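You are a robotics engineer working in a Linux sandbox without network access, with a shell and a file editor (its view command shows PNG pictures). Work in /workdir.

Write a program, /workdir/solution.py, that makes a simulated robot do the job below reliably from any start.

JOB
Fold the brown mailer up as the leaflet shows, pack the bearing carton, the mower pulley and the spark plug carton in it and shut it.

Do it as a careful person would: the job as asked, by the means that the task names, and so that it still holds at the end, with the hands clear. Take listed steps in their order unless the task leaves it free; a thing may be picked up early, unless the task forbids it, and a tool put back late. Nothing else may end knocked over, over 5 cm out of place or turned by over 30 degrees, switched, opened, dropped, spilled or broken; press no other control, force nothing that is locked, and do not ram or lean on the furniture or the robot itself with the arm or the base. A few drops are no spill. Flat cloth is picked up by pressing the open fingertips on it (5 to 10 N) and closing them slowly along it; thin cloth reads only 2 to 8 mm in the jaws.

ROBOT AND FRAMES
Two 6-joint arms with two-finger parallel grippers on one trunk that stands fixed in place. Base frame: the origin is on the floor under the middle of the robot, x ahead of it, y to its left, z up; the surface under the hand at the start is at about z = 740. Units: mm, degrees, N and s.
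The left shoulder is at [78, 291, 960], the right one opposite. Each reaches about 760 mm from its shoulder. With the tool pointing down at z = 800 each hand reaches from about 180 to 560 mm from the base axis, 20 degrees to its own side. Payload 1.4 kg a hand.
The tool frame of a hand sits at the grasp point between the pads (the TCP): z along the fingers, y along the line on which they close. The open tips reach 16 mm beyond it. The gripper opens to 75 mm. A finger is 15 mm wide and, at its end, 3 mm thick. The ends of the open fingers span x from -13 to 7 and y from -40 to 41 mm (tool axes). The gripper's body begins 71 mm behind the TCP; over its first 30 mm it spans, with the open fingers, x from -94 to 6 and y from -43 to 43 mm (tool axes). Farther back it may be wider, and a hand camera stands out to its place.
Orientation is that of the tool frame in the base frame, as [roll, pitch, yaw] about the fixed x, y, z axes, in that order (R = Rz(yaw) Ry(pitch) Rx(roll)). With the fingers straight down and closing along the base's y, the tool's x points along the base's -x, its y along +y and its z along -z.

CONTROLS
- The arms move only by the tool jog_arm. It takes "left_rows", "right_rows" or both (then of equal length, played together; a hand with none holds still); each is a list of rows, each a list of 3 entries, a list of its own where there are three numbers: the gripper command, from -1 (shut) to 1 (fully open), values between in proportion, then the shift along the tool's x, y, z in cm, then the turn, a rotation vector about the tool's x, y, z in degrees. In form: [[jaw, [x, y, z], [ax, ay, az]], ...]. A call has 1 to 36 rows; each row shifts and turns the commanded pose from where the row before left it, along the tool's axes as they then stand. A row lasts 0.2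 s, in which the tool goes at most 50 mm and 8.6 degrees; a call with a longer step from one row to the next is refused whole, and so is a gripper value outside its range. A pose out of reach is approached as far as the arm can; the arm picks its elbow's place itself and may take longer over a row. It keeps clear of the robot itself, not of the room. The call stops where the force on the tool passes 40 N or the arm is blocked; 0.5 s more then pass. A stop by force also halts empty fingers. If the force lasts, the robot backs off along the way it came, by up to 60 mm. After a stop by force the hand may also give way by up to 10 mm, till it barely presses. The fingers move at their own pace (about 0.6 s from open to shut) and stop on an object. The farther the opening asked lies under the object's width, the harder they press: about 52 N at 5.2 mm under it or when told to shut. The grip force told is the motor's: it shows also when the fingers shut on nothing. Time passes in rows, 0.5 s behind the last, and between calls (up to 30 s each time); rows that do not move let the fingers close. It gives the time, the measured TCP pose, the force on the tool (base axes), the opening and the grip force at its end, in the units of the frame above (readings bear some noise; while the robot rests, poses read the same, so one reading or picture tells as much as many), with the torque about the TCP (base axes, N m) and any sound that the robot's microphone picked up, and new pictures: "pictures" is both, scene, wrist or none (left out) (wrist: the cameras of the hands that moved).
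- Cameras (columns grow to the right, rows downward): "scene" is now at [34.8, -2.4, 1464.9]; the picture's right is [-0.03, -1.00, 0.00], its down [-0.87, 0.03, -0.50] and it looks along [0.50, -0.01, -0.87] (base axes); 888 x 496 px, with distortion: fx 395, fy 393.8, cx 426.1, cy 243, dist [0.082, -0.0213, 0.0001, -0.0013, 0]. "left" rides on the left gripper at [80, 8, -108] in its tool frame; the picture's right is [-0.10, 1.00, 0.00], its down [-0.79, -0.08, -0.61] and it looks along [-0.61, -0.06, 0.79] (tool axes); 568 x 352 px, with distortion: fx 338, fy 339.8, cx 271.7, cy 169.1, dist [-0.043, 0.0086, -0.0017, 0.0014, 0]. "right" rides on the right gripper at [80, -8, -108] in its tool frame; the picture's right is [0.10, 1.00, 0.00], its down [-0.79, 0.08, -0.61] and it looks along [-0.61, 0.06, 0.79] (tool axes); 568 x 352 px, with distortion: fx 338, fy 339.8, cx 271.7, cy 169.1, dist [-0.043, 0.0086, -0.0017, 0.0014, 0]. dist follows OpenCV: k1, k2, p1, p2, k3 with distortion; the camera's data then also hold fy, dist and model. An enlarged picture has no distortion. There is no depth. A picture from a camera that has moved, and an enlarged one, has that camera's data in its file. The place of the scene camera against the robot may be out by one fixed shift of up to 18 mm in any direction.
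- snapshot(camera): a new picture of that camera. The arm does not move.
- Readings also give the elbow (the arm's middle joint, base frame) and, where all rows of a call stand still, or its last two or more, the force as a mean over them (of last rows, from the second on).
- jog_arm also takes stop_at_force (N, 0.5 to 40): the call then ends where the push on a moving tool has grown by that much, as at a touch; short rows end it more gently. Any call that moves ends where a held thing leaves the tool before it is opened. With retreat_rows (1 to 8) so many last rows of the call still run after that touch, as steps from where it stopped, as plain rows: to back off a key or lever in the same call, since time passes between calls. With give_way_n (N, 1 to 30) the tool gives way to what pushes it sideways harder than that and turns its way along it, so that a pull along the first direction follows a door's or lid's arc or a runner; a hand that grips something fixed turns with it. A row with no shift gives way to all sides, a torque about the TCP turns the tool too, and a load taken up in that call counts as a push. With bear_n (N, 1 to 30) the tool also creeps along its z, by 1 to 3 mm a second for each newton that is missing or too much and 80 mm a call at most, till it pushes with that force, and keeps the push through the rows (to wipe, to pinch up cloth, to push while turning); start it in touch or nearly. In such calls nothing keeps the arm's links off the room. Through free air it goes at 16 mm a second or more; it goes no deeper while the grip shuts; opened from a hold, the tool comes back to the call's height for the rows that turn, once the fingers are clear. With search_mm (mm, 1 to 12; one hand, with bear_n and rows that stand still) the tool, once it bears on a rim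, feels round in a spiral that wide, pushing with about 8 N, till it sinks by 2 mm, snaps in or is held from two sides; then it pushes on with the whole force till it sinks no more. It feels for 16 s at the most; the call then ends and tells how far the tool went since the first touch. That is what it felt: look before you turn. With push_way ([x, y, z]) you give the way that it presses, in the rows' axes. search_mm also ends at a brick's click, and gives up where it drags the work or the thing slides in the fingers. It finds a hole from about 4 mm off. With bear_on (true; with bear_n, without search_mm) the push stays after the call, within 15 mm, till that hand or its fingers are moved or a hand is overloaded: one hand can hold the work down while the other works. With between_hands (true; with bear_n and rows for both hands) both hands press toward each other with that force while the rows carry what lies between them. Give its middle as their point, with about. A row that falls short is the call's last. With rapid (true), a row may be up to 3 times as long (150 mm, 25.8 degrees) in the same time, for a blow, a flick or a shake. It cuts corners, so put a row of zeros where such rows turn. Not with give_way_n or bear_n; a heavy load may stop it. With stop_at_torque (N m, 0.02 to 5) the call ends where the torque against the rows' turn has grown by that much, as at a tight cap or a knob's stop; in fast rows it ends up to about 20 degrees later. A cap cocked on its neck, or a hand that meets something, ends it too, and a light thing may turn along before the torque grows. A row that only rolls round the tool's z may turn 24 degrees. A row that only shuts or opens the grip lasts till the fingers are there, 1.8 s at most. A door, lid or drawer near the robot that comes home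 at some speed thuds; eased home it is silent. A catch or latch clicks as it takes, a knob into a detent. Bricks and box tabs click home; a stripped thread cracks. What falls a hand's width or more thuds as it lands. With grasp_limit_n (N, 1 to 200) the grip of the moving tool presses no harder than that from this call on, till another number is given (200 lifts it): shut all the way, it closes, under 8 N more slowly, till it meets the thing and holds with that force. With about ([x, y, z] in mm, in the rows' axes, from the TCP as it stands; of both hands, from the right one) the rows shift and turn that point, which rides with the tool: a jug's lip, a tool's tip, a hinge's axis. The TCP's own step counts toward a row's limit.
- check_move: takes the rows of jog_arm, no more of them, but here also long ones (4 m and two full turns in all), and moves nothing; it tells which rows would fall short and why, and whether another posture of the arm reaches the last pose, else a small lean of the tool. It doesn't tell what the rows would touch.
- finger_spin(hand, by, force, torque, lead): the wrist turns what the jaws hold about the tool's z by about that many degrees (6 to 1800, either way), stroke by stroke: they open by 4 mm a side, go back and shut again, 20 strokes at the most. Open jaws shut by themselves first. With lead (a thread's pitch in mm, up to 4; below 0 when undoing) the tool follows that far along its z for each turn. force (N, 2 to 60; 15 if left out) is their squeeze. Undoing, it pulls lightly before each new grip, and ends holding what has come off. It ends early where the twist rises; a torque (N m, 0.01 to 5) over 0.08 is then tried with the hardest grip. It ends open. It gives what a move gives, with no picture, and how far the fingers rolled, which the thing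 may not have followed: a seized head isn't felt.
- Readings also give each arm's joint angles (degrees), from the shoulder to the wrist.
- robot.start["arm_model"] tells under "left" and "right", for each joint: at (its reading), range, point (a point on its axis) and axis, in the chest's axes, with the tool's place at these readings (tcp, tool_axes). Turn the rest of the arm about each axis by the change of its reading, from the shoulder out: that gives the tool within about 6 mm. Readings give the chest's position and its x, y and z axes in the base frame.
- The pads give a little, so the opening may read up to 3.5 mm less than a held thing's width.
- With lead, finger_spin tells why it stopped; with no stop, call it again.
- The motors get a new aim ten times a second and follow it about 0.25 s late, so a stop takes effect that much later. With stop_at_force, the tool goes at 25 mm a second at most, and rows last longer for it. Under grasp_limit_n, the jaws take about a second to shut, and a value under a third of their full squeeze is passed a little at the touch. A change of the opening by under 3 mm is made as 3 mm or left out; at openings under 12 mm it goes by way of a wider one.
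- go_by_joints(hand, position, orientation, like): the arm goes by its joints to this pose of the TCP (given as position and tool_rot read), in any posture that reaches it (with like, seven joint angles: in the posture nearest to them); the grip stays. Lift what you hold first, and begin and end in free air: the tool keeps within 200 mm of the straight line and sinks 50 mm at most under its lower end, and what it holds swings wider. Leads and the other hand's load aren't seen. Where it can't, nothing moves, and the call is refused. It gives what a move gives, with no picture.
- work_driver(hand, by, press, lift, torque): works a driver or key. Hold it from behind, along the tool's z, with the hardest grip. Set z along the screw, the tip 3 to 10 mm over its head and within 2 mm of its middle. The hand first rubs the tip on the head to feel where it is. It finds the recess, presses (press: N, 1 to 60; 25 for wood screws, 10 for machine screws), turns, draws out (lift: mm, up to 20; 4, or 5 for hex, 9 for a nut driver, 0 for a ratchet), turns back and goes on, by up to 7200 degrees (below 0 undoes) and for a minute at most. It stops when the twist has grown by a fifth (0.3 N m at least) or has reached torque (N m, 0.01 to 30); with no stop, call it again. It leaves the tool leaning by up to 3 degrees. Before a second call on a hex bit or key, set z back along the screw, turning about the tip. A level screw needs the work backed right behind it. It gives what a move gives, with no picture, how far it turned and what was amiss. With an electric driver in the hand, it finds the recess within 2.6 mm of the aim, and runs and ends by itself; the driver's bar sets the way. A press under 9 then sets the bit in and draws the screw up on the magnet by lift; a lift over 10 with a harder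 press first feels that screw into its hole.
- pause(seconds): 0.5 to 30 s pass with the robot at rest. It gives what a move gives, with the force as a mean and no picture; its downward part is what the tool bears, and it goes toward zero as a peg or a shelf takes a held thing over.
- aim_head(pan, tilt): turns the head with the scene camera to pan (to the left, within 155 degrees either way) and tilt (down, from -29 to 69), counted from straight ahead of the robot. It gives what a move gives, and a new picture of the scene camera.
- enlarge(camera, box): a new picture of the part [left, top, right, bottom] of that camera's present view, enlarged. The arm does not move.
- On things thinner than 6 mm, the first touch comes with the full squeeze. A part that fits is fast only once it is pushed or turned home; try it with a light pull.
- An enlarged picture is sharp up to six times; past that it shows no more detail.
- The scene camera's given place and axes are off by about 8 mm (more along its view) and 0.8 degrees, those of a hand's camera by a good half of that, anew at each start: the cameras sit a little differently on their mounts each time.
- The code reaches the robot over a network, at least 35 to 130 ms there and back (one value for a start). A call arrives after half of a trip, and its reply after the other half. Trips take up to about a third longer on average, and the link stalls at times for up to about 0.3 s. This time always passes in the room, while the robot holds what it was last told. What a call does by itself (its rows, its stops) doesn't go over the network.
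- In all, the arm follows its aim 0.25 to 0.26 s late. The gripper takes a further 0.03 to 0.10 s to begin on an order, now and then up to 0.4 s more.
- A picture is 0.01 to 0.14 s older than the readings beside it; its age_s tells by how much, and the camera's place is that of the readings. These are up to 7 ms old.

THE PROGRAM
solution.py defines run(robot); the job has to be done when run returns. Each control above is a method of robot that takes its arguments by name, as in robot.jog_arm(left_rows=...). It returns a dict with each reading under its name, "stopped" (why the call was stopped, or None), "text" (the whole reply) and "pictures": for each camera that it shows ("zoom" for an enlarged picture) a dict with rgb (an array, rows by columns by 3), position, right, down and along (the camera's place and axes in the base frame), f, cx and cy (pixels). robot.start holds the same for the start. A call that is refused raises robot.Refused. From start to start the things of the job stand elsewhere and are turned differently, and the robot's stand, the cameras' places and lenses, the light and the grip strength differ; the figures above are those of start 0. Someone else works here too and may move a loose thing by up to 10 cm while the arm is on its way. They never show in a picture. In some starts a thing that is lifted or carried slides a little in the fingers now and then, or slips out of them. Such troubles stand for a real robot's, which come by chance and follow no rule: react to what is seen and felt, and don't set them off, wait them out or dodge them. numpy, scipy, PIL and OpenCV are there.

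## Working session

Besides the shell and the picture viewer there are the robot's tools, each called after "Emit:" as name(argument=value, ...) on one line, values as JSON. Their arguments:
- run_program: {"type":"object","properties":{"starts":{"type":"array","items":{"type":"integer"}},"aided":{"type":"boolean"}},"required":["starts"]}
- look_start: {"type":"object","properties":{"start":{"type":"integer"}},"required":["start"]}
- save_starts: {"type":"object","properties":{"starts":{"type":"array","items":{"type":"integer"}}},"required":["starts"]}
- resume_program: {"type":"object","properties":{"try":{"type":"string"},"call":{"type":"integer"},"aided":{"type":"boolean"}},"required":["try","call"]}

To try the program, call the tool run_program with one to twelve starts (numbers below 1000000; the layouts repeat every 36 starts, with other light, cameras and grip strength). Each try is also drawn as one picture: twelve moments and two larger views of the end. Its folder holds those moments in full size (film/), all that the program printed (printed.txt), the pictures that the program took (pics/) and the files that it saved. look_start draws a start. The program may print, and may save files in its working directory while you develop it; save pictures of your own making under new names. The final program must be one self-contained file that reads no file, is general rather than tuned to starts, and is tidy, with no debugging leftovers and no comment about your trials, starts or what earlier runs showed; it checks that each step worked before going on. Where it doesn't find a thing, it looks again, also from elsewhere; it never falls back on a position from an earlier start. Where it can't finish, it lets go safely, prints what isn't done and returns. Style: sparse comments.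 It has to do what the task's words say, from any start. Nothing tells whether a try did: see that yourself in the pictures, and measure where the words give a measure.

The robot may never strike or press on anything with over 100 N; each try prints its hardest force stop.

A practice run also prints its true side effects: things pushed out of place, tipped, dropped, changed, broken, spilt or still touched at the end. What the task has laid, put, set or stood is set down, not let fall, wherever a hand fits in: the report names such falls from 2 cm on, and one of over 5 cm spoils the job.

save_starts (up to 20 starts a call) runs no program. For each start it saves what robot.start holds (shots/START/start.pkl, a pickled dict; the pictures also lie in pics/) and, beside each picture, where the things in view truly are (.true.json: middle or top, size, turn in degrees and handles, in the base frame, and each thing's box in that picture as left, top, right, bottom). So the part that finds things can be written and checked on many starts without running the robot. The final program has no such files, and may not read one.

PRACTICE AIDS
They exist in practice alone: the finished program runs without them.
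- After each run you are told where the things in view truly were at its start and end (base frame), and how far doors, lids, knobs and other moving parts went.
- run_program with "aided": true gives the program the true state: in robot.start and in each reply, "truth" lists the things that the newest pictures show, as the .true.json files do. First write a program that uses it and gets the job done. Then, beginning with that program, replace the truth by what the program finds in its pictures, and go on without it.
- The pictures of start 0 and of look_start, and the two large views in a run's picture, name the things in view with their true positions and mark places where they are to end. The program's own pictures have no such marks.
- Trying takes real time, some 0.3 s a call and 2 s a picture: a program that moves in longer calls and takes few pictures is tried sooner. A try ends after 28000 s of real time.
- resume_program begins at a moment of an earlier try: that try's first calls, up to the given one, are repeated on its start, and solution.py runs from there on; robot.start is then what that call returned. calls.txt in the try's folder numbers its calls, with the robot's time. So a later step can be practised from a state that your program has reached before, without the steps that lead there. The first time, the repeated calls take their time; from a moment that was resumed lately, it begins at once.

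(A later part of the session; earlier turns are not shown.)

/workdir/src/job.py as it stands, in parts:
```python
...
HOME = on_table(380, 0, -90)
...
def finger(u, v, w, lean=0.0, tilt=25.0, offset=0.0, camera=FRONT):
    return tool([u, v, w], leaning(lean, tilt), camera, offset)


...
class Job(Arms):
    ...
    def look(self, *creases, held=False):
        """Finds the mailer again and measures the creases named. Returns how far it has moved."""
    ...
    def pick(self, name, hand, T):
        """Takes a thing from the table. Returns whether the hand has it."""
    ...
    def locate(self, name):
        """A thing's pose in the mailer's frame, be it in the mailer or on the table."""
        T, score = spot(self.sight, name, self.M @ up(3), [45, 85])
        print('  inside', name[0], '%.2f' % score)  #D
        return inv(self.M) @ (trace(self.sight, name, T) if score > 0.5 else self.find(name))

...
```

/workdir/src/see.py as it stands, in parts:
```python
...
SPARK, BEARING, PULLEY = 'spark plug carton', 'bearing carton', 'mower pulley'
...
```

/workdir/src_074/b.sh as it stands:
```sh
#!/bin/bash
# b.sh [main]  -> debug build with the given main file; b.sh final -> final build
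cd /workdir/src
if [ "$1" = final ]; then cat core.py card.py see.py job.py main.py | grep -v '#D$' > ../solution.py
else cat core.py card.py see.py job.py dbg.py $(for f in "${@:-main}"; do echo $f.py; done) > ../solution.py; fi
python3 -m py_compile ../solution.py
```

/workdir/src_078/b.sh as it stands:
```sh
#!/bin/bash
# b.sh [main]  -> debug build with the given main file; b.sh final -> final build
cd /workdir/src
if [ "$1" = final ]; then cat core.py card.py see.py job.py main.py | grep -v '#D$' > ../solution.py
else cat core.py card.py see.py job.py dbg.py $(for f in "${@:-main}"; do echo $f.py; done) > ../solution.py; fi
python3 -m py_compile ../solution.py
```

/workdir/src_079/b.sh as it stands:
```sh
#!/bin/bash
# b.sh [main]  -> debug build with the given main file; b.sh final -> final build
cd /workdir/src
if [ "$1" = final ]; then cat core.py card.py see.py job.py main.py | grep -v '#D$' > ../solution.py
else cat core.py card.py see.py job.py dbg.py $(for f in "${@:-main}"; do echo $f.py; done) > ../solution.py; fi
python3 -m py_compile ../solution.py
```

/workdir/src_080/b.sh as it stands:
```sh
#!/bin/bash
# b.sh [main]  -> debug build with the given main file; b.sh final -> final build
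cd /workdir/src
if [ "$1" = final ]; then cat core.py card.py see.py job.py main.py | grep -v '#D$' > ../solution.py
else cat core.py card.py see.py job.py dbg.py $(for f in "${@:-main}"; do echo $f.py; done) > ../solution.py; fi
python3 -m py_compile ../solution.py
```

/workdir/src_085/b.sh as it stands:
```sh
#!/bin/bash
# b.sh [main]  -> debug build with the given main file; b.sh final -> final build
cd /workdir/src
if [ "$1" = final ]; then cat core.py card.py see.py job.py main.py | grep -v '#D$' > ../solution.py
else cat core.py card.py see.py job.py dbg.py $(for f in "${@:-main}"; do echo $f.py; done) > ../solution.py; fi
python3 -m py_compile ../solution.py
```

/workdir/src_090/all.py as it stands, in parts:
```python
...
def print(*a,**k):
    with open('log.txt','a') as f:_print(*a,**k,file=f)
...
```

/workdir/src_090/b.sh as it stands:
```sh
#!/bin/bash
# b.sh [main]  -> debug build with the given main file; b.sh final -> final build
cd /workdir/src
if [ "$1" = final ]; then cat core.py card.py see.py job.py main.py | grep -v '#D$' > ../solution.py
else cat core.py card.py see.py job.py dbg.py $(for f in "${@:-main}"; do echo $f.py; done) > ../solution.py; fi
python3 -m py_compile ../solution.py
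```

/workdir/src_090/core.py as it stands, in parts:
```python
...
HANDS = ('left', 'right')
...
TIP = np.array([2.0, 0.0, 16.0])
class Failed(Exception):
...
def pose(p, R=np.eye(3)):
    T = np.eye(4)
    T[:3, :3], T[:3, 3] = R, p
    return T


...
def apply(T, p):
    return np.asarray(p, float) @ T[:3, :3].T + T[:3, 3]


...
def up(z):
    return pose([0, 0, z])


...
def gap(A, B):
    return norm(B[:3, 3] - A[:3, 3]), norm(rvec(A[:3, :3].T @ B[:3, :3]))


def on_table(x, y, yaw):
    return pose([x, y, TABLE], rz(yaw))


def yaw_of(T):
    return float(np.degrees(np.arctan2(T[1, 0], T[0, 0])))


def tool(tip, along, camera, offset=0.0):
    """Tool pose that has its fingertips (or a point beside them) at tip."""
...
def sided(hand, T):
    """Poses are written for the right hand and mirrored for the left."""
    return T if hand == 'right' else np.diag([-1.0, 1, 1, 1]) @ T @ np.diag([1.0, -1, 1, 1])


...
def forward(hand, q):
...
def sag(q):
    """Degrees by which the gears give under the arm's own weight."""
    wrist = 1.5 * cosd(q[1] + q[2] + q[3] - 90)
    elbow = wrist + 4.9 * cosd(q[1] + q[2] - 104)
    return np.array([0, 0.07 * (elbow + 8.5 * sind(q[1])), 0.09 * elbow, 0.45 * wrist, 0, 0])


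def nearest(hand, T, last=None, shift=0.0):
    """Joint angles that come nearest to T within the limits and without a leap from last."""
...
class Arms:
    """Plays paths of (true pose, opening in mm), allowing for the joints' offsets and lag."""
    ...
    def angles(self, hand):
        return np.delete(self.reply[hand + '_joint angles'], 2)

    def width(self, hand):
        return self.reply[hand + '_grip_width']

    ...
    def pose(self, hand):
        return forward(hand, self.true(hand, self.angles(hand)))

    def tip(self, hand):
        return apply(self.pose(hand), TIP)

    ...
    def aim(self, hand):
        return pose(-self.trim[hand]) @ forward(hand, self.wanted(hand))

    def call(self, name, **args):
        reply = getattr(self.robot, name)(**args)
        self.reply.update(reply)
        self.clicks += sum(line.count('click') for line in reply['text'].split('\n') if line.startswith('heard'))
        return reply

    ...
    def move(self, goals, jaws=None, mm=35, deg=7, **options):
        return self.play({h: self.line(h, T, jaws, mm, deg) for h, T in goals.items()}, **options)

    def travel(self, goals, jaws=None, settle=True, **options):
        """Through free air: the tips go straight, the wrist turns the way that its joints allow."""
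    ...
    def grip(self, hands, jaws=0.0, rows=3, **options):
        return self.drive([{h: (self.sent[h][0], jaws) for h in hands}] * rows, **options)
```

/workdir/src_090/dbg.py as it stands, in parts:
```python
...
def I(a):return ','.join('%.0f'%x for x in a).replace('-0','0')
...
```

```bash
cd /workdir; tail -60 runs/090_start22/calls.txt | cut -c1-200
```

```text
583 1097.8 s enlarge
584 1098.1 s enlarge
585 1104.9 s jog_arm
586 1105.7 s jog_arm
587 1106.5 s jog_arm
588 1106.5 s snapshot
589 1108.0 s jog_arm
590 1109.4 s jog_arm
591 1114.6 s jog_arm
592 1115.7 s jog_arm
593 1116.9 s jog_arm
594 1117.8 s jog_arm
595 1124.0 s jog_arm
596 1124.0 s enlarge
597 1124.4 s enlarge
598 1131.2 s jog_arm
599 1132.0 s jog_arm
600 1132.7 s jog_arm
601 1132.8 s snapshot
602 1134.3 s jog_arm
603 1135.7 s jog_arm
604 1141.0 s jog_arm
605 1142.2 s jog_arm
606 1143.9 s jog_arm
607 1144.9 s jog_arm
608 1151.0 s jog_arm
609 1151.1 s enlarge
610 1151.4 s enlarge
611 1158.2 s jog_arm
612 1159.0 s jog_arm
613 1159.8 s jog_arm
614 1159.8 s snapshot
615 1161.4 s jog_arm
616 1162.7 s jog_arm
617 1167.9 s jog_arm
618 1169.0 s jog_arm
619 1170.2 s jog_arm
620 1171.2 s jog_arm
621 1177.3 s jog_arm
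622 1177.3 s enlarge
623 1177.7 s enlarge
624 1184.5 s jog_arm
625 1185.2 s jog_arm
626 1186.0 s jog_arm
627 1186.0 s snapshot
628 1187.6 s jog_arm
629 1189.0 s jog_arm
630 1194.1 s jog_arm
631 1195.3 s jog_arm
632 1196.4 s jog_arm
633 1197.4 s jog_arm
634 1203.6 s jog_arm
635 1204.9 s jog_arm
636 1206.1 s jog_arm
637 1207.5 s jog_arm
638 1209.1 s jog_arm
639 1209.8 s jog_arm
640 1210.6 s jog_arm
641 1211.3 s jog_arm
642 1212.8 s jog_arm
```

```bash
cd /workdir; grep -n "==" runs/091_start22/log.txt runs/091_start31/log.txt; grep -n "enlarge\|snapshot" runs/090_start22/calls.txt | sed -n '150,200p' | awk '{printf "%s %s %s; ",$1,$2,$4}'; echo; ls runs/090_start22/pics | grep -i left | grep json | tr '\n' ' '
```

```text
runs/091_start22/log.txt:2:== finding the mailer #28 26s (0,0,0,0/0)
runs/091_start22/log.txt:17:== making room #56 58s (0,0,0,0/0)
runs/091_start31/log.txt:2:== finding the mailer #28 27s (0,0,0,0/0)
runs/091_start31/log.txt:17:== making room #54 60s (0,0,0,0/0)

000_left.json 005_left.json 008_left.json 012_left.json 015_left.json 018_left.json 022_left.json 025_left.json 035_left.json 048_left.json 480_left.json 494_left.json 508_left.json 521_left.json 535_left.json 548_left.json 562_left.json 575_left.json 589_left.json 602_left.json 616_left.json 629_left.json 643_left.json 656_left.json 670_left.json 683_left.json 
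```

```bash
cd /workdir; cat > src/p.py <<'E'
def _fb(self):
    for h in HANDS:
        B=HOME@sided(h,finger(300,-40,190,10,10));q=nearest(h,B,None,self.zero[h]);qc=q-self.zero[h]-sag(q-self.zero[h])
        self.sent[h]=(qc,forward(h,qc));self.trim[h]=np.zeros(3);self.jaws[h]=self.width(h)
        print(h,'sent',qc,'read',self.angles(h),'lag',apply(self.pose(h)-self.aim(h),TIP),gap(self.pose(h),self.aim(h)))
    self.M=on_table(390,0,-90)
    self.folds={'back':88,'front':88,**{f'{h} {w} ear':86 for h in HANDS for w in('back','front')},**{f'{h} {p}':a for h in HANDS for p,a in(('outer',90),('top',85),('inner',95))}}
    self.look()
    _d=self.drive
    def drive(steps,**o):
        r=_d(steps,**o);h='left';print('   drv',len(steps),r,'sent',I(self.sent[h][0]),'read',I(self.angles(h)),'lag',I(apply(self.pose(h)-self.aim(h),TIP)),'f',I(self.reply['left_ft_force']),self.width(h));return r
    self.drive=drive
    T=self.M@self.locate(SPARK);print(I([*T[:2,3],yaw_of(T)]))
    print('pick',self.pick(SPARK,'left',T))
    del self.drive
    raise Failed('test end')
STEPS=STEPS[:2]+(('x',_fb),)
E
python3 dev/st.py 091_start22:56; src/b.sh r main p all
```

```text
(no output)
```

Emit:
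resume_program(try="090_start22", call=490, aided=true)

```text
start 22: the program ran to its end; ended at 914 s after 13 calls; force stops 0; side effects: none; picture: runs/092_start22/film.png
truly, at the start (base frame, mm): brown mailer middle [373.0, -165.0, 741.0], turned -113.0 degrees; bearing carton middle [477.0, 299.0, 748.0], turned -17.0 degrees; brown mailer inside top [377.0, -166.0, 743.0], turned -113.0 degrees; mower pulley middle [471.0, -483.0, 748.0], turned -156.0 degrees; spark plug carton middle [258.0, 323.0, 749.0], turned 92.0 degrees; brown mailer left front ear middle [336.0, -2.0, 741.0], turned to -0.0 degrees (shut 90.0, open 0.0); brown mailer front wall middle [282.0, -125.0, 741.0], turned to 0.0 degrees (shut 90.0, open 0.0); brown mailer back wall middle [465.0, -204.0, 741.0], turned to -0.0 degrees (shut 90.0, open 0.0); brown mailer right outer wall middle [317.0, -295.0, 741.0], turned to 0.0 degrees (shut 90.0, open 0.0); brown mailer right front ear middle [229.0, -249.0, 741.0], turned to -0.0 degrees (shut 90.0, open 0.0); brown mailer right back ear middle [410.0, -328.0, 741.0], turned to 0.0 degrees (shut 90.0, open 0.0); brown mailer right wall top middle [302.0, -329.0, 741.0], turned to 0.0 degrees (shut 90.0, open 0.0); brown mailer left inner wall middle [459.0, 33.0, 741.0], turned to 0.0 degrees (shut 90.0, open 0.0); brown mailer left wall top middle [444.0, -1.0, 741.0], turned to 0.0 degrees (shut 90.0, open 0.0); brown mailer left outer wall middle [430.0, -34.0, 741.0], turned to 0.0 degrees (shut 90.0, open 0.0); brown mailer right inner wall middle [288.0, -362.0, 741.0], turned to 0.0 degrees (shut 90.0, open 0.0)
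truly, at the end (base frame, mm): brown mailer middle [396.0, 14.0, 741.0], turned -89.0 degrees; bearing carton middle [472.0, 490.0, 748.0], turned 2.0 degrees; brown mailer inside top [400.0, 14.0, 743.0], turned -89.0 degrees; mower pulley middle [471.0, -483.0, 748.0], turned -156.0 degrees; spark plug carton middle [290.0, 487.0, 749.0], turned 122.0 degrees; brown mailer right lid wing middle [472.0, -106.0, 875.0], turned to -7.0 degrees (shut 90.0, open 0.0); brown mailer right wall top middle [399.0, -91.0, 809.0], turned to 88.0 degrees (shut 90.0, open 0.0); brown mailer right front ear middle [362.0, -92.0, 774.0], turned to 89.6 degrees (shut 90.0, open 0.0); brown mailer right outer wall middle [399.0, -95.0, 775.0], turned to 89.6 degrees (shut 90.0, open 0.0); brown mailer right inner wall middle [398.0, -87.0, 776.0], turned to 91.4 degrees (shut 90.0, open 0.0); brown mailer tuck flap middle [468.0, 16.0, 968.0], turned to -0.0 degrees (shut 90.0, open 0.0); brown mailer lid middle [465.0, 16.0, 873.0], turned to -0.9 degrees (shut 90.0, open 0.0); brown mailer front wall middle [329.0, 12.0, 775.0], turned to 89.2 degrees (shut 90.0, open 0.0); brown mailer back wall middle [463.0, 16.0, 775.0], turned to 89.2 degrees (shut 90.0, open 0.0); brown mailer left wall top middle [393.0, 119.0, 809.0], turned to 80.2 degrees (shut 90.0, open 0.0); brown mailer left outer wall middle [393.0, 122.0, 775.0], turned to 89.7 degrees (shut 90.0, open 0.0)
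truly, parts that move: brown mailer left front ear turns from 90 (shut) to 0 (open) degrees: -0 at the start, -30.7 to 151.4 on the way, 89.6 at the end; brown mailer front wall turns from 90 (shut) to 0 (open) degrees: 0 at the start, -3.4 to 150.5 on the way, 89.2 at the end; brown mailer back wall turns from 90 (shut) to 0 (open) degrees: -0 at the start, -1 to 127.6 on the way, 89.2 at the end; brown mailer right outer wall turns from 90 (shut) to 0 (open) degrees: 0 at the start, -1.9 to 90.4 on the way, 89.6 at the end; brown mailer right front ear turns from 90 (shut) to 0 (open) degrees: -0 at the start, -37.8 to 151 on the way, 89.6 at the end; brown mailer right back ear turns from 90 (shut) to 0 (open) degrees: 0 at the start, -32.9 to 143.5 on the way, 89.6 at the end; brown mailer right wall top turns from 90 (shut) to 0 (open) degrees: 0 at the start, -0.1 to 99.4 on the way, 88 at the end; brown mailer left inner wall turns from 90 (shut) to 0 (open) degrees: 0 at the start, 0 to 111.8 on the way, 99.1 at the end
FAILED in x test end
```

```bash
cd /workdir; cat runs/092_start22/log.txt | cut -c1-220
```

```text
left sent [ -8.3   3.6 107.7  62.8  79.8  -5.6] read [-22.9  12.9 115.5  58.8 124.7  98.2] lag [-27.5 165.2 -70.5] (173.23473766405297, 122.539172011473)
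right sent [ -5.4   2.1 109.   56.2  75.3  -4. ] read [ -4.    3.9 107.1  57.5  77.   -3.3] lag [ 2.7  1.9 -0.8] (3.925828812802819, 2.116953967476717)
  saw 394,0,-90 e1,-2,1 0.89
  inside s 0.05
  spot s 304,480 0.88
305,476,120
 >> left hand OOR: row 5 (row 5: joint 6 at its end; short by 6.0 mm and 4.0 degrees)
 >> left hand OOR: row 1 (row 1: joint 6 at its end; short by 8.0 mm and 6.0 degrees)
 >> left hand OOR: row 1 (row 1: joint 6 at its end; short by 9.0 mm and 6.0 degrees)
 >> left hand OOR: row 1 (row 1: joint 6 at its end; short by 10.0 mm and 6.0 degrees)
 >> left hand OOR: row 1 (row 1: joint 6 at its end; short by 9.0 mm and 6.0 degrees)
 >> left hand OOR: row 1 (row 1: joint 6 at its end; short by 9.0 mm and 6.0 degrees)
   drv 16 False sent -12,5,108,63,85,7 read -24,10,120,62,122,118 lag -48,131,-66 f 1,0,0 59.9
  eye s -2,3 0.24
pick False
FAILED test end
end #68 914s (-1,2,0,-1/0) back=89 front=89 lfe=90 lt=80 rbe=90 rfe=90 ri=91 ro=90 rt=88 rw=-7
final {'rw': -7, 'rt': 88, 'ro': 90, 'ri': 91, 'rbe': 90, 'tuck': 0, 'lid': -1, 'front': 89, 'back': 89, 'lt': 80, 'lw': 0, 'rfe': 90, 'lfe': 90}
  items spark -475,-98,9 bearing -475,84,8 mower 498,66,8
```

```bash
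cd /workdir; sed -n '470,505p' runs/090_start22/calls.txt | tr '\n' ';'
```

```text
470 868.8 s jog_arm;471 868.8 s snapshot;472 870.4 s jog_arm;473 871.7 s jog_arm;474 876.9 s jog_arm;475 878.0 s jog_arm;476 879.2 s jog_arm;477 880.2 s jog_arm;478 886.3 s jog_arm;479 886.4 s enlarge;480 886.7 s enlarge;481 893.5 s jog_arm;482 894.3 s jog_arm;483 895.1 s jog_arm;484 895.1 s snapshot;485 896.7 s jog_arm;486 898.0 s jog_arm;487 903.2 s jog_arm;488 904.3 s jog_arm;489 905.5 s jog_arm;490 906.5 s jog_arm;491 912.4 s jog_arm;492 912.5 s enlarge;493 912.8 s enlarge;494 919.6 s jog_arm;495 920.4 s jog_arm;496 921.1 s jog_arm;497 921.2 s snapshot;498 922.8 s jog_arm;499 924.1 s jog_arm;500 929.3 s jog_arm;501 930.5 s jog_arm;502 931.8 s jog_arm;503 932.8 s jog_arm;504 938.9 s jog_arm;505 939.0 s enlarge;
```

Emit:
resume_program(try="090_start22", call=491, aided=true)

```text
start 22: the program crashed; ended at 931 s after 14 calls; force stops 0; side effects: none; picture: runs/093_start22/film.png
truly, at the start (base frame, mm): brown mailer middle [373.0, -165.0, 741.0], turned -113.0 degrees; bearing carton middle [477.0, 299.0, 748.0], turned -17.0 degrees; brown mailer inside top [377.0, -166.0, 743.0], turned -113.0 degrees; mower pulley middle [471.0, -483.0, 748.0], turned -156.0 degrees; spark plug carton middle [258.0, 323.0, 749.0], turned 92.0 degrees; brown mailer left front ear middle [336.0, -2.0, 741.0], turned to -0.0 degrees (shut 90.0, open 0.0); brown mailer front wall middle [282.0, -125.0, 741.0], turned to 0.0 degrees (shut 90.0, open 0.0); brown mailer back wall middle [465.0, -204.0, 741.0], turned to -0.0 degrees (shut 90.0, open 0.0); brown mailer right outer wall middle [317.0, -295.0, 741.0], turned to 0.0 degrees (shut 90.0, open 0.0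); brown mailer right front ear middle [229.0, -249.0, 741.0], turned to -0.0 degrees (shut 90.0, open 0.0); brown mailer right back ear middle [410.0, -328.0, 741.0], turned to 0.0 degrees (shut 90.0, open 0.0); brown mailer right wall top middle [302.0, -329.0, 741.0], turned to 0.0 degrees (shut 90.0, open 0.0); brown mailer left inner wall middle [459.0, 33.0, 741.0], turned to 0.0 degrees (shut 90.0, open 0.0); brown mailer left wall top middle [444.0, -1.0, 741.0], turned to 0.0 degrees (shut 90.0, open 0.0); brown mailer left outer wall middle [430.0, -34.0, 741.0], turned to 0.0 degrees (shut 90.0, open 0.0); brown mailer right inner wall middle [288.0, -362.0, 741.0], turned to 0.0 degrees (shut 90.0, open 0.0)
truly, at the end (base frame, mm): brown mailer middle [396.0, 14.0, 741.0], turned -89.0 degrees; bearing carton middle [472.0, 490.0, 748.0], turned 2.0 degrees; brown mailer inside top [400.0, 14.0, 743.0], turned -89.0 degrees; mower pulley middle [471.0, -483.0, 748.0], turned -156.0 degrees; spark plug carton middle [290.0, 487.0, 749.0], turned 122.0 degrees; brown mailer right lid wing middle [472.0, -106.0, 875.0], turned to -7.0 degrees (shut 90.0, open 0.0); brown mailer right wall top middle [399.0, -91.0, 809.0], turned to 88.0 degrees (shut 90.0, open 0.0); brown mailer right front ear middle [362.0, -92.0, 774.0], turned to 89.6 degrees (shut 90.0, open 0.0); brown mailer right outer wall middle [399.0, -95.0, 775.0], turned to 89.6 degrees (shut 90.0, open 0.0); brown mailer right inner wall middle [398.0, -87.0, 776.0], turned to 91.4 degrees (shut 90.0, open 0.0); brown mailer tuck flap middle [468.0, 16.0, 968.0], turned to -0.0 degrees (shut 90.0, open 0.0); brown mailer lid middle [465.0, 16.0, 873.0], turned to -0.9 degrees (shut 90.0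, open 0.0); brown mailer front wall middle [329.0, 12.0, 775.0], turned to 89.2 degrees (shut 90.0, open 0.0); brown mailer back wall middle [463.0, 16.0, 775.0], turned to 89.2 degrees (shut 90.0, open 0.0); brown mailer left outer wall middle [393.0, 122.0, 775.0], turned to 89.7 degrees (shut 90.0, open 0.0); brown mailer left wall top middle [393.0, 119.0, 809.0], turned to 80.2 degrees (shut 90.0, open 0.0)
truly, parts that move: brown mailer left front ear turns from 90 (shut) to 0 (open) degrees: -0 at the start, -0 to 89.6 on the way, 89.6 at the end; brown mailer front wall turns from 90 (shut) to 0 (open) degrees: 0 at the start, 0 to 89.2 on the way, 89.2 at the end; brown mailer back wall turns from 90 (shut) to 0 (open) degrees: -0 at the start, -0 to 89.2 on the way, 89.2 at the end; brown mailer right outer wall turns from 90 (shut) to 0 (open) degrees: 0 at the start, 0 to 89.6 on the way, 89.6 at the end; brown mailer right front ear turns from 90 (shut) to 0 (open) degrees: -0 at the start, -0 to 89.6 on the way, 89.6 at the end; brown mailer right back ear turns from 90 (shut) to 0 (open) degrees: 0 at the start, 0 to 0 on the way, 0 at the end; brown mailer right wall top turns from 90 (shut) to 0 (open) degrees: 0 at the start, 0 to 88 on the way, 88 at the end; brown mailer left inner wall turns from 90 (shut) to 0 (open) degrees: 0 at the start, 0 to 99.1 on the way, 99.1 at the end
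CRASH in x
Traceback (most recent call last):
  File "solution.py", line 1709, in run
    g.stage=i;step(g);g.stage=i+1
              ~~~~^^^
  File "solution.py", line 1691, in _fb
    print('pick',self.pick(SPARK,'left',T))
                 ~~~~~~~~~^^^^^^^^^^^^^^^^
  File "solution.py", line 1357, in pick
    self.note('got', hand[0])  #D
    ~~~~~~~~~^^^^^^^^^^^^^^^^
  File "solution.py", line 1641, in note
    print(o);STATES[len(LOG)+N0]=s.reply['clock'],pickle.dumps({k:v for k,v in s.__dict__.items() if k not in('robot','reply','wide','sight')})
                                                  ~~~~~~~~~~~~^^^^^^^^^^^^^^^^^^^^^^^^^^^^^^^^^^^^^^^^^^^^^^^^^^^^^^^^^^^^^^^^^^^^^^^^^^^^^^^^^
AttributeError: Can't get local object '_fb.<locals>.drive'

During handling of the above exception, another exception occurred:

Traceback (most recent call last):
  File "solution.py", line 1714, in run
    except Exception:print(traceback.format_exc());_print('CRASH in',name);g.note('end')
                                                                           ~~~~~~^^^^^^^
  File "solution.py", line 1641, in note
    print(o);STATES[len(LOG)+N0]=s.reply['clock'],pickle.dumps({k:v for k,v in s.__dict__.items() if k not in('robot','reply','wide','sight')})
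                                                  ~~~~~~~~~~~~^^^^^^^^^^^^^^^^^^^^^^^^^^^^^^^^^^^^^^^^^^^^^^^^^^^^^^^^^^^^^^^^^^^^^^^^^^^^^^^^^
AttributeError: Can't get local object '_fb.<locals>.drive'
```

```bash
cd /workdir; cat runs/093_start22/log.txt | cut -c1-220
```

```text
left sent [ -8.3   3.6 107.7  62.8  79.8  -5.6] read [  0.3   5.8 100.2  69.1  88.2   1.7] lag [  5.5 -21.6  19.9] (31.644078587177685, 7.500259903018491)
right sent [ -5.4   2.1 109.   56.2  75.3  -4. ] read [ -4.    3.8 107.1  57.5  77.   -3.3] lag [ 2.7  1.9 -0.3] (3.883136568808474, 2.054368412705617)
  saw 394,0,-90 e1,-2,1 0.88
  inside s 0.05
  spot s 304,480 0.87
305,476,120
   drv 16 True sent -24,18,119,51,117,98 read -17,14,113,63,124,106 lag 6,-10,44 f -1,0,1 59.9
   drv 1 True sent -24,19,120,48,117,98 read -18,15,116,59,124,105 lag 4,-6,30 f -3,-1,1 59.9
   drv 1 True sent -24,19,120,48,117,98 read -18,15,116,59,124,105 lag 3,-7,29 f 1,-1,2 59.9
  eye s -1,2 0.54
   drv 4 True sent -31,24,125,34,118,89 read -26,17,123,44,125,95 lag 2,1,34 f 1,0,1 59.9
   drv 4 True sent -31,30,127,27,118,89 read -26,22,125,37,125,94 lag 1,5,36 f 0,0,1 59.9
   drv 6 True sent -31,30,127,27,118,89 read -27,22,125,36,125,94 lag 0,5,34 f 0,-1,0 0.0
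got #68 930s (-1,2,0,-1/0) L[-483,-93,39 e-5,0,34 w0] back=89 front=89 lbe=90 lfe=90 li=99 lo=90 lt=80 rfe=90 ri=91 ro=90 rt=88 rw=-7
Traceback (most recent call last):
  File "solution.py", line 1709, in run
    g.stage=i;step(g);g.stage=i+1
              ~~~~^^^
  File "solution.py", line 1691, in _fb
    print('pick',self.pick(SPARK,'left',T))
                 ~~~~~~~~~^^^^^^^^^^^^^^^^
  File "solution.py", line 1357, in pick
    self.note('got', hand[0])  #D
    ~~~~~~~~~^^^^^^^^^^^^^^^^
  File "solution.py", line 1641, in note
    print(o);STATES[len(LOG)+N0]=s.reply['clock'],pickle.dumps({k:v for k,v in s.__dict__.items() if k not in('robot','reply','wide','sight')})
                                                  ~~~~~~~~~~~~^^^^^^^^^^^^^^^^^^^^^^^^^^^^^^^^^^^^^^^^^^^^^^^^^^^^^^^^^^^^^^^^^^^^^^^^^^^^^^^^^
AttributeError: Can't get local object '_fb.<locals>.drive'

end #69 930s (-1,2,0,-1/0)
final {'lw': 0, 'rw': -7, 'rt': 88, 'lt': 80, 'rfe': 90, 'ro': 90, 'lo': 90, 'ri': 91, 'li': 99, 'lbe': 90, 'tuck': 0, 'lfe': 90, 'lid': -1, 'front': 89, 'back': 89}
  items spark -475,-98,9 bearing -475,84,8 mower 498,66,8
```

```bash
cd /workdir; cat runs/07[4-9]*/log.txt runs/08*/log.txt | grep '>>' | sed 's/[0-9.]\+/N/g' | sort | uniq -c | sort -rn | head -40 | cut -c1-190
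```

```text
    117  >> left hand OOR: row N (row N: the arm would meet the robot's body; short by N mm and N degrees)
    116  >> stopped in row N (right hand): the held thing left the tool
     94  >> stopped in row N (left hand): the held thing left the tool
     88  >> heard: click, click
     18  >> left hand OOR: row N (row N: the arm can't take that pose from this posture; short by N mm and N degrees)
      8  >> stopped in row N (left hand): the force on the tool passed its limit at N N (the readings are from after the stop)
      5  >> stopped in row N (right hand): the force on the tool passed its limit at N N (the readings are from after the stop)
      3  >> the right forearm leant on something, up to N N
      3  >> stopped in row N (left hand): the arm was blocked
      2  >> stopped in row N (right hand): the arm was blocked
      2  >> left hand OOR: row N (row N: joint N at its end; short by N mm and N degrees)
      1  >> the right forearm leant on something, up to N N | stopped in row N (left hand): the force on the tool passed its limit at N N (t
      1  >> the left forearm leant on something, up to N N
      1  >> stopped in row N (right hand): the arm was blocked (hand on something outside)
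      1  >> stopped in row N (left hand): the arm was blocked (hand on something outside)
```

```bash
cd /workdir; grep -c OOR runs/07[89]*/log.txt runs/08*/log.txt | grep -v ':0' | tr '\n' ' '; echo; grep -B2 -A2 OOR runs/085*/log.txt | cut -c1-210 | head -70
```

```text
runs/078_start0/log.txt:1 runs/079_start39/log.txt:1 runs/079_start46/log.txt:1 runs/079_start55/log.txt:117 runs/080_start77/log.txt:1 runs/085_start90/log.txt:14 
runs/085_start90/log.txt-  spot b 556,516 0.77
runs/085_start90/log.txt-  at b -520,170 557
runs/085_start90/log.txt: >> left hand OOR: row 10 (row 10: joint 4 at its end; short by 5.0 mm and 1.0 degrees)
runs/085_start90/log.txt-  eye b 7,6 0.44
runs/085_start90/log.txt: >> left hand OOR: row 8 (row 8: the arm can't take that pose from this posture; short by 7.0 mm and 0.0 degrees)
runs/085_start90/log.txt: >> left hand OOR: row 6 (row 6: the arm can't take that pose from this posture; short by 7.0 mm and 0.0 degrees)
runs/085_start90/log.txt-got #540 807s (0,2,0,1/0) L[-546,194,21 e-20,18,9 w0]
runs/085_start90/log.txt: >> left hand OOR: row 1 (row 1: the arm can't take that pose from this posture; short by 31.0 mm and 1.0 degrees)
runs/085_start90/log.txt- >> stopped in row 9 (left hand): the arm was blocked
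runs/085_start90/log.txt-  items spark -1,-10,12 bearing -510,180,8 mower 443,99,8
--
runs/085_start90/log.txt-  spot b 564,512 0.80
runs/085_start90/log.txt-  at b -514,175 552
runs/085_start90/log.txt: >> left hand OOR: row 10 (row 10: the arm can't take that pose from this posture; short by 7.0 mm and 2.0 degrees)
runs/085_start90/log.txt-  eye b 18,11 0.53
runs/085_start90/log.txt: >> left hand OOR: row 5 (row 5: the arm can't take that pose from this posture; short by 5.0 mm and 0.0 degrees)
runs/085_start90/log.txt: >> left hand OOR: row 1 (row 1: the arm can't take that pose from this posture; short by 20.0 mm and 1.0 degrees)
runs/085_start90/log.txt: >> left hand OOR: row 3 (row 3: the arm can't take that pose from this posture; short by 8.0 mm and 0.0 degrees)
runs/085_start90/log.txt: >> left hand OOR: row 1 (row 1: the arm can't take that pose from this posture; short by 25.0 mm and 1.0 degrees)
runs/085_start90/log.txt: >> left hand OOR: row 1 (row 1: the arm can't take that pose from this posture; short by 17.0 mm and 1.0 degrees)
runs/085_start90/log.txt: >> left hand OOR: row 1 (row 1: the arm can't take that pose from this posture; short by 30.0 mm and 1.0 degrees)
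runs/085_start90/log.txt-got #561 833s (0,2,0,1/0) L[-523,184,22 e-5,10,-49 w0]
runs/085_start90/log.txt: >> left hand OOR: row 1 (row 1: the arm can't take that pose from this posture; short by 6.0 mm and 0.0 degrees)
runs/085_start90/log.txt: >> left hand OOR: row 1 (row 1: the arm can't take that pose from this posture; short by 21.0 mm and 1.0 degrees)
runs/085_start90/log.txt: >> left hand OOR: row 1 (row 1: the arm can't take that pose from this posture; short by 22.0 mm and 1.0 degrees)
runs/085_start90/log.txt- >> stopped in row 9 (left hand): the arm was blocked
runs/085_start90/log.txt-  items spark -1,-10,12 bearing -357,46,8 mower 443,99,8
```

```bash
cd /workdir; python3 - <<'E'
for s in (22,21,24):
    L=[l.split() for l in open(f'runs/090_start{s}/calls.txt') if l[0].isdigit()]
    t=[float(l[1]) for l in L]
    snaps=[i for i,l in enumerate(L) if l[3]=='snapshot']
    e=[i for i in snaps if i>300][0]
    print(s,L[e][0],' '.join(('E' if L[i][3]=='enlarge' else 'S' if L[i][3]=='snapshot' else 'P' if L[i][3]=='pause' else '%.1f'%(t[i]-t[i-1])) for i in range(e-105,e+1)))
E
cat runs/090_start22/calls.txt | head -3
```

```text
22 432 E 3.0 E 3.2 E 2.7 E 2.7 E 3.3 3.0 1.2 2.6 1.4 1.2 2.9 2.0 1.4 1.9 E 1.0 0.8 E 2.7 2.0 2.1 2.1 1.4 1.5 E 2.7 0.7 E 1.8 1.5 1.6 1.3 0.8 3.0 E 1.1 E 1.7 1.4 4.2 5.1 E 3.0 E 3.2 E 3.1 1.1 E 3.0 1.0 E 2.8 0.9 1.1 1.5 2.6 1.4 2.5 1.8 2.6 1.6 3.3 0.9 1.2 3.0 1.9 1.2 1.9 E 1.0 0.8 0.8 E 2.7 2.0 1.9 2.2 1.3 1.6 E 2.1 0.8 0.7 E 3.0 2.0 1.8 E 1.1 0.7 E 2.8 2.0 2.0 E E 6.8 0.8 0.7 S
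21 437 5.3 E 2.9 E 2.8 E 2.7 E 1.7 1.2 1.5 1.2 1.0 E 1.6 1.2 2.3 1.2 3.1 0.9 1.1 3.3 2.0 1.3 2.2 E 1.1 0.8 E 3.0 2.0 2.1 2.3 1.3 1.6 E 2.6 0.7 E 1.7 1.6 1.6 1.6 0.7 3.1 E 1.7 1.4 4.2 5.3 E 3.2 E 2.7 E 3.0 1.0 E 2.6 1.5 0.9 E 3.3 1.0 2.6 0.8 1.2 3.0 1.8 1.4 2.0 E 1.1 0.8 0.8 E 2.7 2.0 2.0 2.2 1.4 1.6 E 2.1 0.8 0.8 E 3.1 2.2 2.0 E 1.2 0.8 0.8 E 3.2 2.0 2.0 E E 1.6 E 3.4 0.8 0.8 S
24 415 4.2 5.1 E 2.9 E 3.2 E 3.2 1.5 E 2.8 E 1.2 1.1 2.4 1.1 1.1 2.5 1.3 3.1 1.0 1.2 3.0 1.7 1.4 2.1 E 1.1 0.7 E 2.7 2.0 1.9 2.2 1.3 1.6 E 2.6 0.8 0.8 E 1.7 1.6 1.5 1.4 0.8 2.9 E 1.1 E 1.7 1.6 4.2 5.2 E 2.9 E 2.7 E 3.2 1.5 E 2.7 E 2.9 1.0 3.1 0.7 1.2 3.0 1.8 1.4 2.1 E 1.3 0.8 0.8 E 2.7 2.0 1.9 2.0 1.4 1.5 E 2.1 0.7 E 3.1 2.1 2.0 E 1.1 0.7 E 2.9 1.9 2.0 E E 1.6 E 3.1 0.8 0.7 S
1 2.6 s jog_arm
2 3.7 s aim_head
3 4.4 s enlarge
```

```bash
cd /workdir; cat > solution.py <<'E'
import numpy as np
from scipy.spatial.transform import Rotation as R
def P(r,h='left'):return np.round(r[h+'_position'],1),np.round(r[h+'_tool_rot'],1)
def show(t,r):
    print(t,*P(r),np.round(r['left_joint angles']),'| R',*P(r,'right'),'stopped',r['stopped'],'t',r['clock'])
    for l in r['text'].split('\n'):
        if l and not l.startswith(('left_','right_','clock','chest','head','stops')):print('     ',l[:330])
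def run(robot):
    r=robot.jog_arm(left_rows=[[1,[0,0,0],[0,0,0]]]);show('start',r);p0,o0=r['left_position'],r['left_tool_rot'];j0=r['left_joint angles']
    def test(name,row,n):
        r=robot.jog_arm(left_rows=[row]*n,right_rows=[[1,[0,0,-.2],[0,0,0]]]*n);show(name,r)
        r=robot.jog_arm(left_rows=[[1,[0,0,0],[0,0,0]]]*2);show(' zero',r)
        b=[1,[-x for x in row[1]],[-x for x in row[2]]]
        r=robot.jog_arm(left_rows=[b]*2);show(' back2',r)
        r=robot.go_by_joints(hand='left',position=p0,orientation=o0,like=j0);show(' home',r)
        r=robot.jog_arm(left_rows=[[1,[0,0,0],[0,0,0]]]*2);show(' zero',r)
    test('far',[1,[-3.8,0,0],[0,0,0]],14)
    test('roll',[1,[0,0,0],[0,0,7.5]],24)
    test('body',[1,[3.8,0,0],[0,0,0]],8)
E
```

```text
(no output)
```

Emit:
run_program(starts=[0])

```text
start 0: the program ran to its end; ended at 22 s after 16 calls; force stops 0; side effects: none; picture: runs/094_start0/film.png
truly, at the start (base frame, mm): brown mailer middle [388.0, -12.0, 741.0], turned -94.0 degrees; bearing carton middle [376.0, 309.0, 748.0], turned 115.0 degrees; brown mailer inside top [392.0, -12.0, 743.0], turned -94.0 degrees; mower pulley middle [463.0, -324.0, 748.0], turned 122.0 degrees; spark plug carton middle [600.0, 239.0, 749.0], turned 174.0 degrees; brown mailer right front ear middle [280.0, -140.0, 741.0], turned to -0.0 degrees (shut 90.0, open 0.0); brown mailer right outer wall middle [378.0, -154.0, 741.0], turned to 0.0 degrees (shut 90.0, open 0.0); brown mailer right wall top middle [375.0, -190.0, 741.0], turned to 0.0 degrees (shut 90.0, open 0.0); brown mailer left front ear middle [298.0, 129.0, 741.0], turned to -0.0 degrees (shut 90.0, open 0.0); brown mailer right inner wall middle [373.0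, -227.0, 741.0], turned to 0.0 degrees (shut 90.0, open 0.0); brown mailer front wall middle [288.0, -5.0, 741.0], turned to 0.0 degrees (shut 90.0, open 0.0); brown mailer left outer wall middle [397.0, 130.0, 741.0], turned to 0.0 degrees (shut 90.0, open 0.0); brown mailer left wall top middle [400.0, 166.0, 741.0], turned to 0.0 degrees (shut 90.0, open 0.0); brown mailer left inner wall middle [403.0, 203.0, 741.0], turned to 0.0 degrees (shut 90.0, open 0.0); brown mailer right back ear middle [477.0, -154.0, 741.0], turned to 0.0 degrees (shut 90.0, open 0.0); brown mailer back wall middle [487.0, -19.0, 741.0], turned to -0.0 degrees (shut 90.0, open 0.0)
truly, at the end (base frame, mm): brown mailer middle [388.0, -12.0, 741.0], turned -94.0 degrees; bearing carton middle [376.0, 309.0, 748.0], turned 115.0 degrees; brown mailer inside top [392.0, -12.0, 743.0], turned -94.0 degrees; mower pulley middle [463.0, -324.0, 748.0], turned 122.0 degrees; spark plug carton middle [600.0, 239.0, 749.0], turned 174.0 degrees; brown mailer left front ear middle [298.0, 129.0, 741.0], turned to -0.0 degrees (shut 90.0, open 0.0); brown mailer left outer wall middle [397.0, 130.0, 741.0], turned to 0.0 degrees (shut 90.0, open 0.0); brown mailer left wall top middle [400.0, 166.0, 741.0], turned to 0.0 degrees (shut 90.0, open 0.0); brown mailer left inner wall middle [403.0, 203.0, 741.0], turned to 0.0 degrees (shut 90.0, open 0.0); brown mailer right front ear middle [280.0, -140.0, 741.0], turned to -0.0 degrees (shut 90.0, open 0.0); brown mailer front wall middle [288.0, -5.0, 741.0], turned to 0.0 degrees (shut 90.0, open 0.0); brown mailer right outer wall middle [378.0, -154.0, 741.0], turned to 0.0 degrees (shut 90.0, open 0.0); brown mailer right wall top middle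 [375.0, -190.0, 741.0], turned to 0.0 degrees (shut 90.0, open 0.0); brown mailer right inner wall middle [373.0, -227.0, 741.0], turned to 0.0 degrees (shut 90.0, open 0.0); brown mailer left back ear middle [495.0, 116.0, 741.0], turned to 0.0 degrees (shut 90.0, open 0.0); brown mailer right back ear middle [477.0, -154.0, 741.0], turned to 0.0 degrees (shut 90.0, open 0.0)
truly, parts that move: brown mailer right front ear turns from 90 (shut) to 0 (open) degrees: -0 at the start, -0 to -0 on the way, -0 at the end; brown mailer right outer wall turns from 90 (shut) to 0 (open) degrees: 0 at the start, 0 to 0 on the way, 0 at the end; brown mailer right wall top turns from 90 (shut) to 0 (open) degrees: 0 at the start, 0 to 0 on the way, 0 at the end; brown mailer left front ear turns from 90 (shut) to 0 (open) degrees: -0 at the start, -0 to -0 on the way, -0 at the end; brown mailer right inner wall turns from 90 (shut) to 0 (open) degrees: 0 at the start, 0 to 0 on the way, 0 at the end; brown mailer front wall turns from 90 (shut) to 0 (open) degrees: 0 at the start, 0 to 0 on the way, 0 at the end; brown mailer left outer wall turns from 90 (shut) to 0 (open) degrees: 0 at the start, 0 to 0 on the way, 0 at the end; brown mailer left wall top turns from 90 (shut) to 0 (open) degrees: 0 at the start, 0 to 0 on the way, 0 at the end
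   957.4] [ 179.4    0.  -180. ] stopped None t 6.1
      left joints allow a turn about the tool's z of: [150.0, -90.0]
roll [300.  149.8 977. ] [-179.9   -0.6   22.1] [  40.   -3.    0.  108.   74.   90. -118.] | R [ 306.6 -130.1 1002. ] [ 179.5    0.  -179.9] stopped None t 11.0
      left hand out of reach, approached as far as the arm can: row 22 (row 22: joint 6 at its end (1 is at the shoulder); short by 1.0 mm and 7.0 degrees)
      left joints allow a turn about the tool's z of: [0.0, -250.0]
      right joints allow a turn about the tool's z of: [90.0, -150.0]
 zero [300.  149.8 977. ] [-179.9   -0.6   22.1] [  40.   -3.    0.  108.   74.   90. -118.] | R [ 307.6 -130.6 1002. ] [ 179.4    0.2 -180. ] stopped None t 12.0
      left joints allow a turn about the tool's z of: [0.0, -250.0]
 back2 [298.9 153.  977.7] [179.8  -0.4  37.2] [  41.   -1.    0.  106.   74.   90. -102.] | R [ 307.6 -130.6 1002. ] [ 179.4    0.2 -180. ] stopped None t 12.9
      left joints allow a turn about the tool's z of: [10.0, -230.0]
 home [299.6 151.3 977.3] [-180.     0.7 -180. ] [28. 10.  0. 94. 75. 90. 28.] | R [ 307.7 -130.6 1002.1] [ 179.4    0.2 -180. ] stopped None t 14.5
 zero [299.4 151.1 977.1] [179.9   0.6 179.9] [28. 10.  0. 94. 75. 90. 28.] | R [ 307.7 -130.5 1002.1] [ 179.4    0.2 -180. ] stopped None t 15.4
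      left joints allow a turn about the tool's z of: [150.0, -90.0]
body [ -5.1 147.8 974.9] [-179.4    0.  -179.9] [ 98. -27.   0. 126.  80.  90.  98.] | R [ 308.1 -130.1 1020. ] [179.2   0.4 180. ] stopped None t 17.6
      left joints allow a turn about the tool's z of: [60.0, -10.0]
      right joints allow a turn about the tool's z of: [90.0, -160.0]
 zero [ -4.9 148.  974.9] [-179.4    0.  -179.9] [ 98. -27.   0. 126.  80.  90.  98.] | R [ 308.2 -130.  1020. ] [179.2   0.5 180. ] stopped None t 18.5
      left joints allow a turn about the tool's z of: [60.0, -10.0]
 back2 [ 70.1 153.4 974.5] [ 179.8    0.  -179.9] [ 70. -26.   0. 126.  80.  90.  70.] | R [ 308.2 -130.  1020. ] [179.2   0.5 180. ] stopped None t 19.5
      left joints allow a turn about the tool's z of: [210.0, -40.0]
 home [300.3 150.9 977.5] [-179.8    1.  -179.8] [28. 10.  0. 94. 75. 90. 28.] | R [ 307.7 -129.9 1020.3] [ 179.2    0.4 -179.9] stopped None t 20.7
 zero [300.2 151.  977.6] [-179.8    1.  -179.8] [28. 10.  0. 94. 75. 90. 28.] | R [ 308.1 -130.  1020.1] [179.2   0.5 180. ] stopped None t 21.6
      left joints allow a turn about the tool's z of: [150.0, -90.0]
```

```bash
cd /workdir; head -12 runs/094_start0/printed.txt | grep -v allow | cut -c1-260
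```

```text
start [299.5 151.5 977.3] [ 179.9    0.5 -179.9] [28. 10.  0. 94. 75. 90. 28.] | R [ 307.5 -130.3  951.8] [ 1.794e+02  1.000e-01 -1.800e+02] stopped None t 0.8
far [425.9 151.1 977.9] [ 179.9    0.9 -179.9] [20. 39.  0. 52. 88. 90. 20.] | R [ 307.3 -129.9  957.3] [ 179.5    0.  -179.9] stopped None t 2.3
      left hand out of reach, approached as far as the arm can: row 4 (row 4: joint 4 at its end (1 is at the shoulder); short by 25.0 mm and 0.0 degrees)
 zero [426.3 150.7 978. ] [-180.     1.  -179.9] [20. 39.  0. 52. 88. 90. 20.] | R [ 307.4 -130.1  957.3] [ 179.5    0.  -180. ] stopped None t 3.3
 back2 [350.3 151.3 974.8] [179.7   0.2 180. ] [24. 21.  0. 81. 78. 90. 24.] | R [ 307.4 -130.   957.3] [ 179.4    0.  -180. ] stopped None t 4.2
 home [299.7 152.3 977.7] [ 179.7    0.  -180. ] [28. 10.  0. 94. 76. 90. 28.] | R [ 307.4 -130.   957.4] [ 179.4    0.  -179.9] stopped None t 5.1
 zero [299.1 152.7 977.1] [ 1.796e+02 -1.000e-01 -1.800e+02] [28. 10.  0. 94. 76. 90. 28.] | R [ 307.5 -130.   957.4] [ 179.4    0.  -180. ] stopped None t 6.1
```

```bash
cd /workdir; cat src/core.py > solution.py; cat >> solution.py <<'E'
def run(robot):
    np.set_printoptions(precision=1,suppress=True)
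    g=Arms(robot)
    def show(t):print(t,g.reply['clock'],*[(h,g.tip(h),apply(g.pose(h)-g.aim(h),TIP),round(gap(g.pose(h),g.aim(h))[1],1),g.reply[h+'_ft_force'],g.width(h)) for h in HANDS])
    def anchor(hand):
        q,T=g.sent[hand]
        r=g.call('go_by_joints',hand=hand,position=T[:3,3].tolist(),orientation=Rotation.from_matrix(T[:3,:3]).as_euler('xyz',degrees=True).tolist(),like=np.insert(q,2,0).tolist())
        print([l[:200] for l in r['text'].split('\n') if l and not l.startswith(('left','right','clock','chest','head','stops'))])
    A=tool(np.array([330,-420,800.]),[0.2,0,-1],np.array([-1.,0,0]));B=tool(np.array([400,350,850.]),[0.4,0,-1],np.array([-1.,0,0]))
    g.travel({'right':A,'left':B},30,settle=False);show('a')
    g.move({'right':up(-100)@A},mm=10);show('pressed')
    anchor('left');show('anch')
    g.grip(['left'],0,rows=4,grasp_limit_n=12);anchor('left');show('anch2');print(g.reply['left_finger_force'])
    g.move({'right':A},mm=10);show('up')
    anchor('right');show('anchR')
    g.move({'right':up(30)@A});show('up');anchor('right');show('anchR')
E
```

```text
(no output)
```

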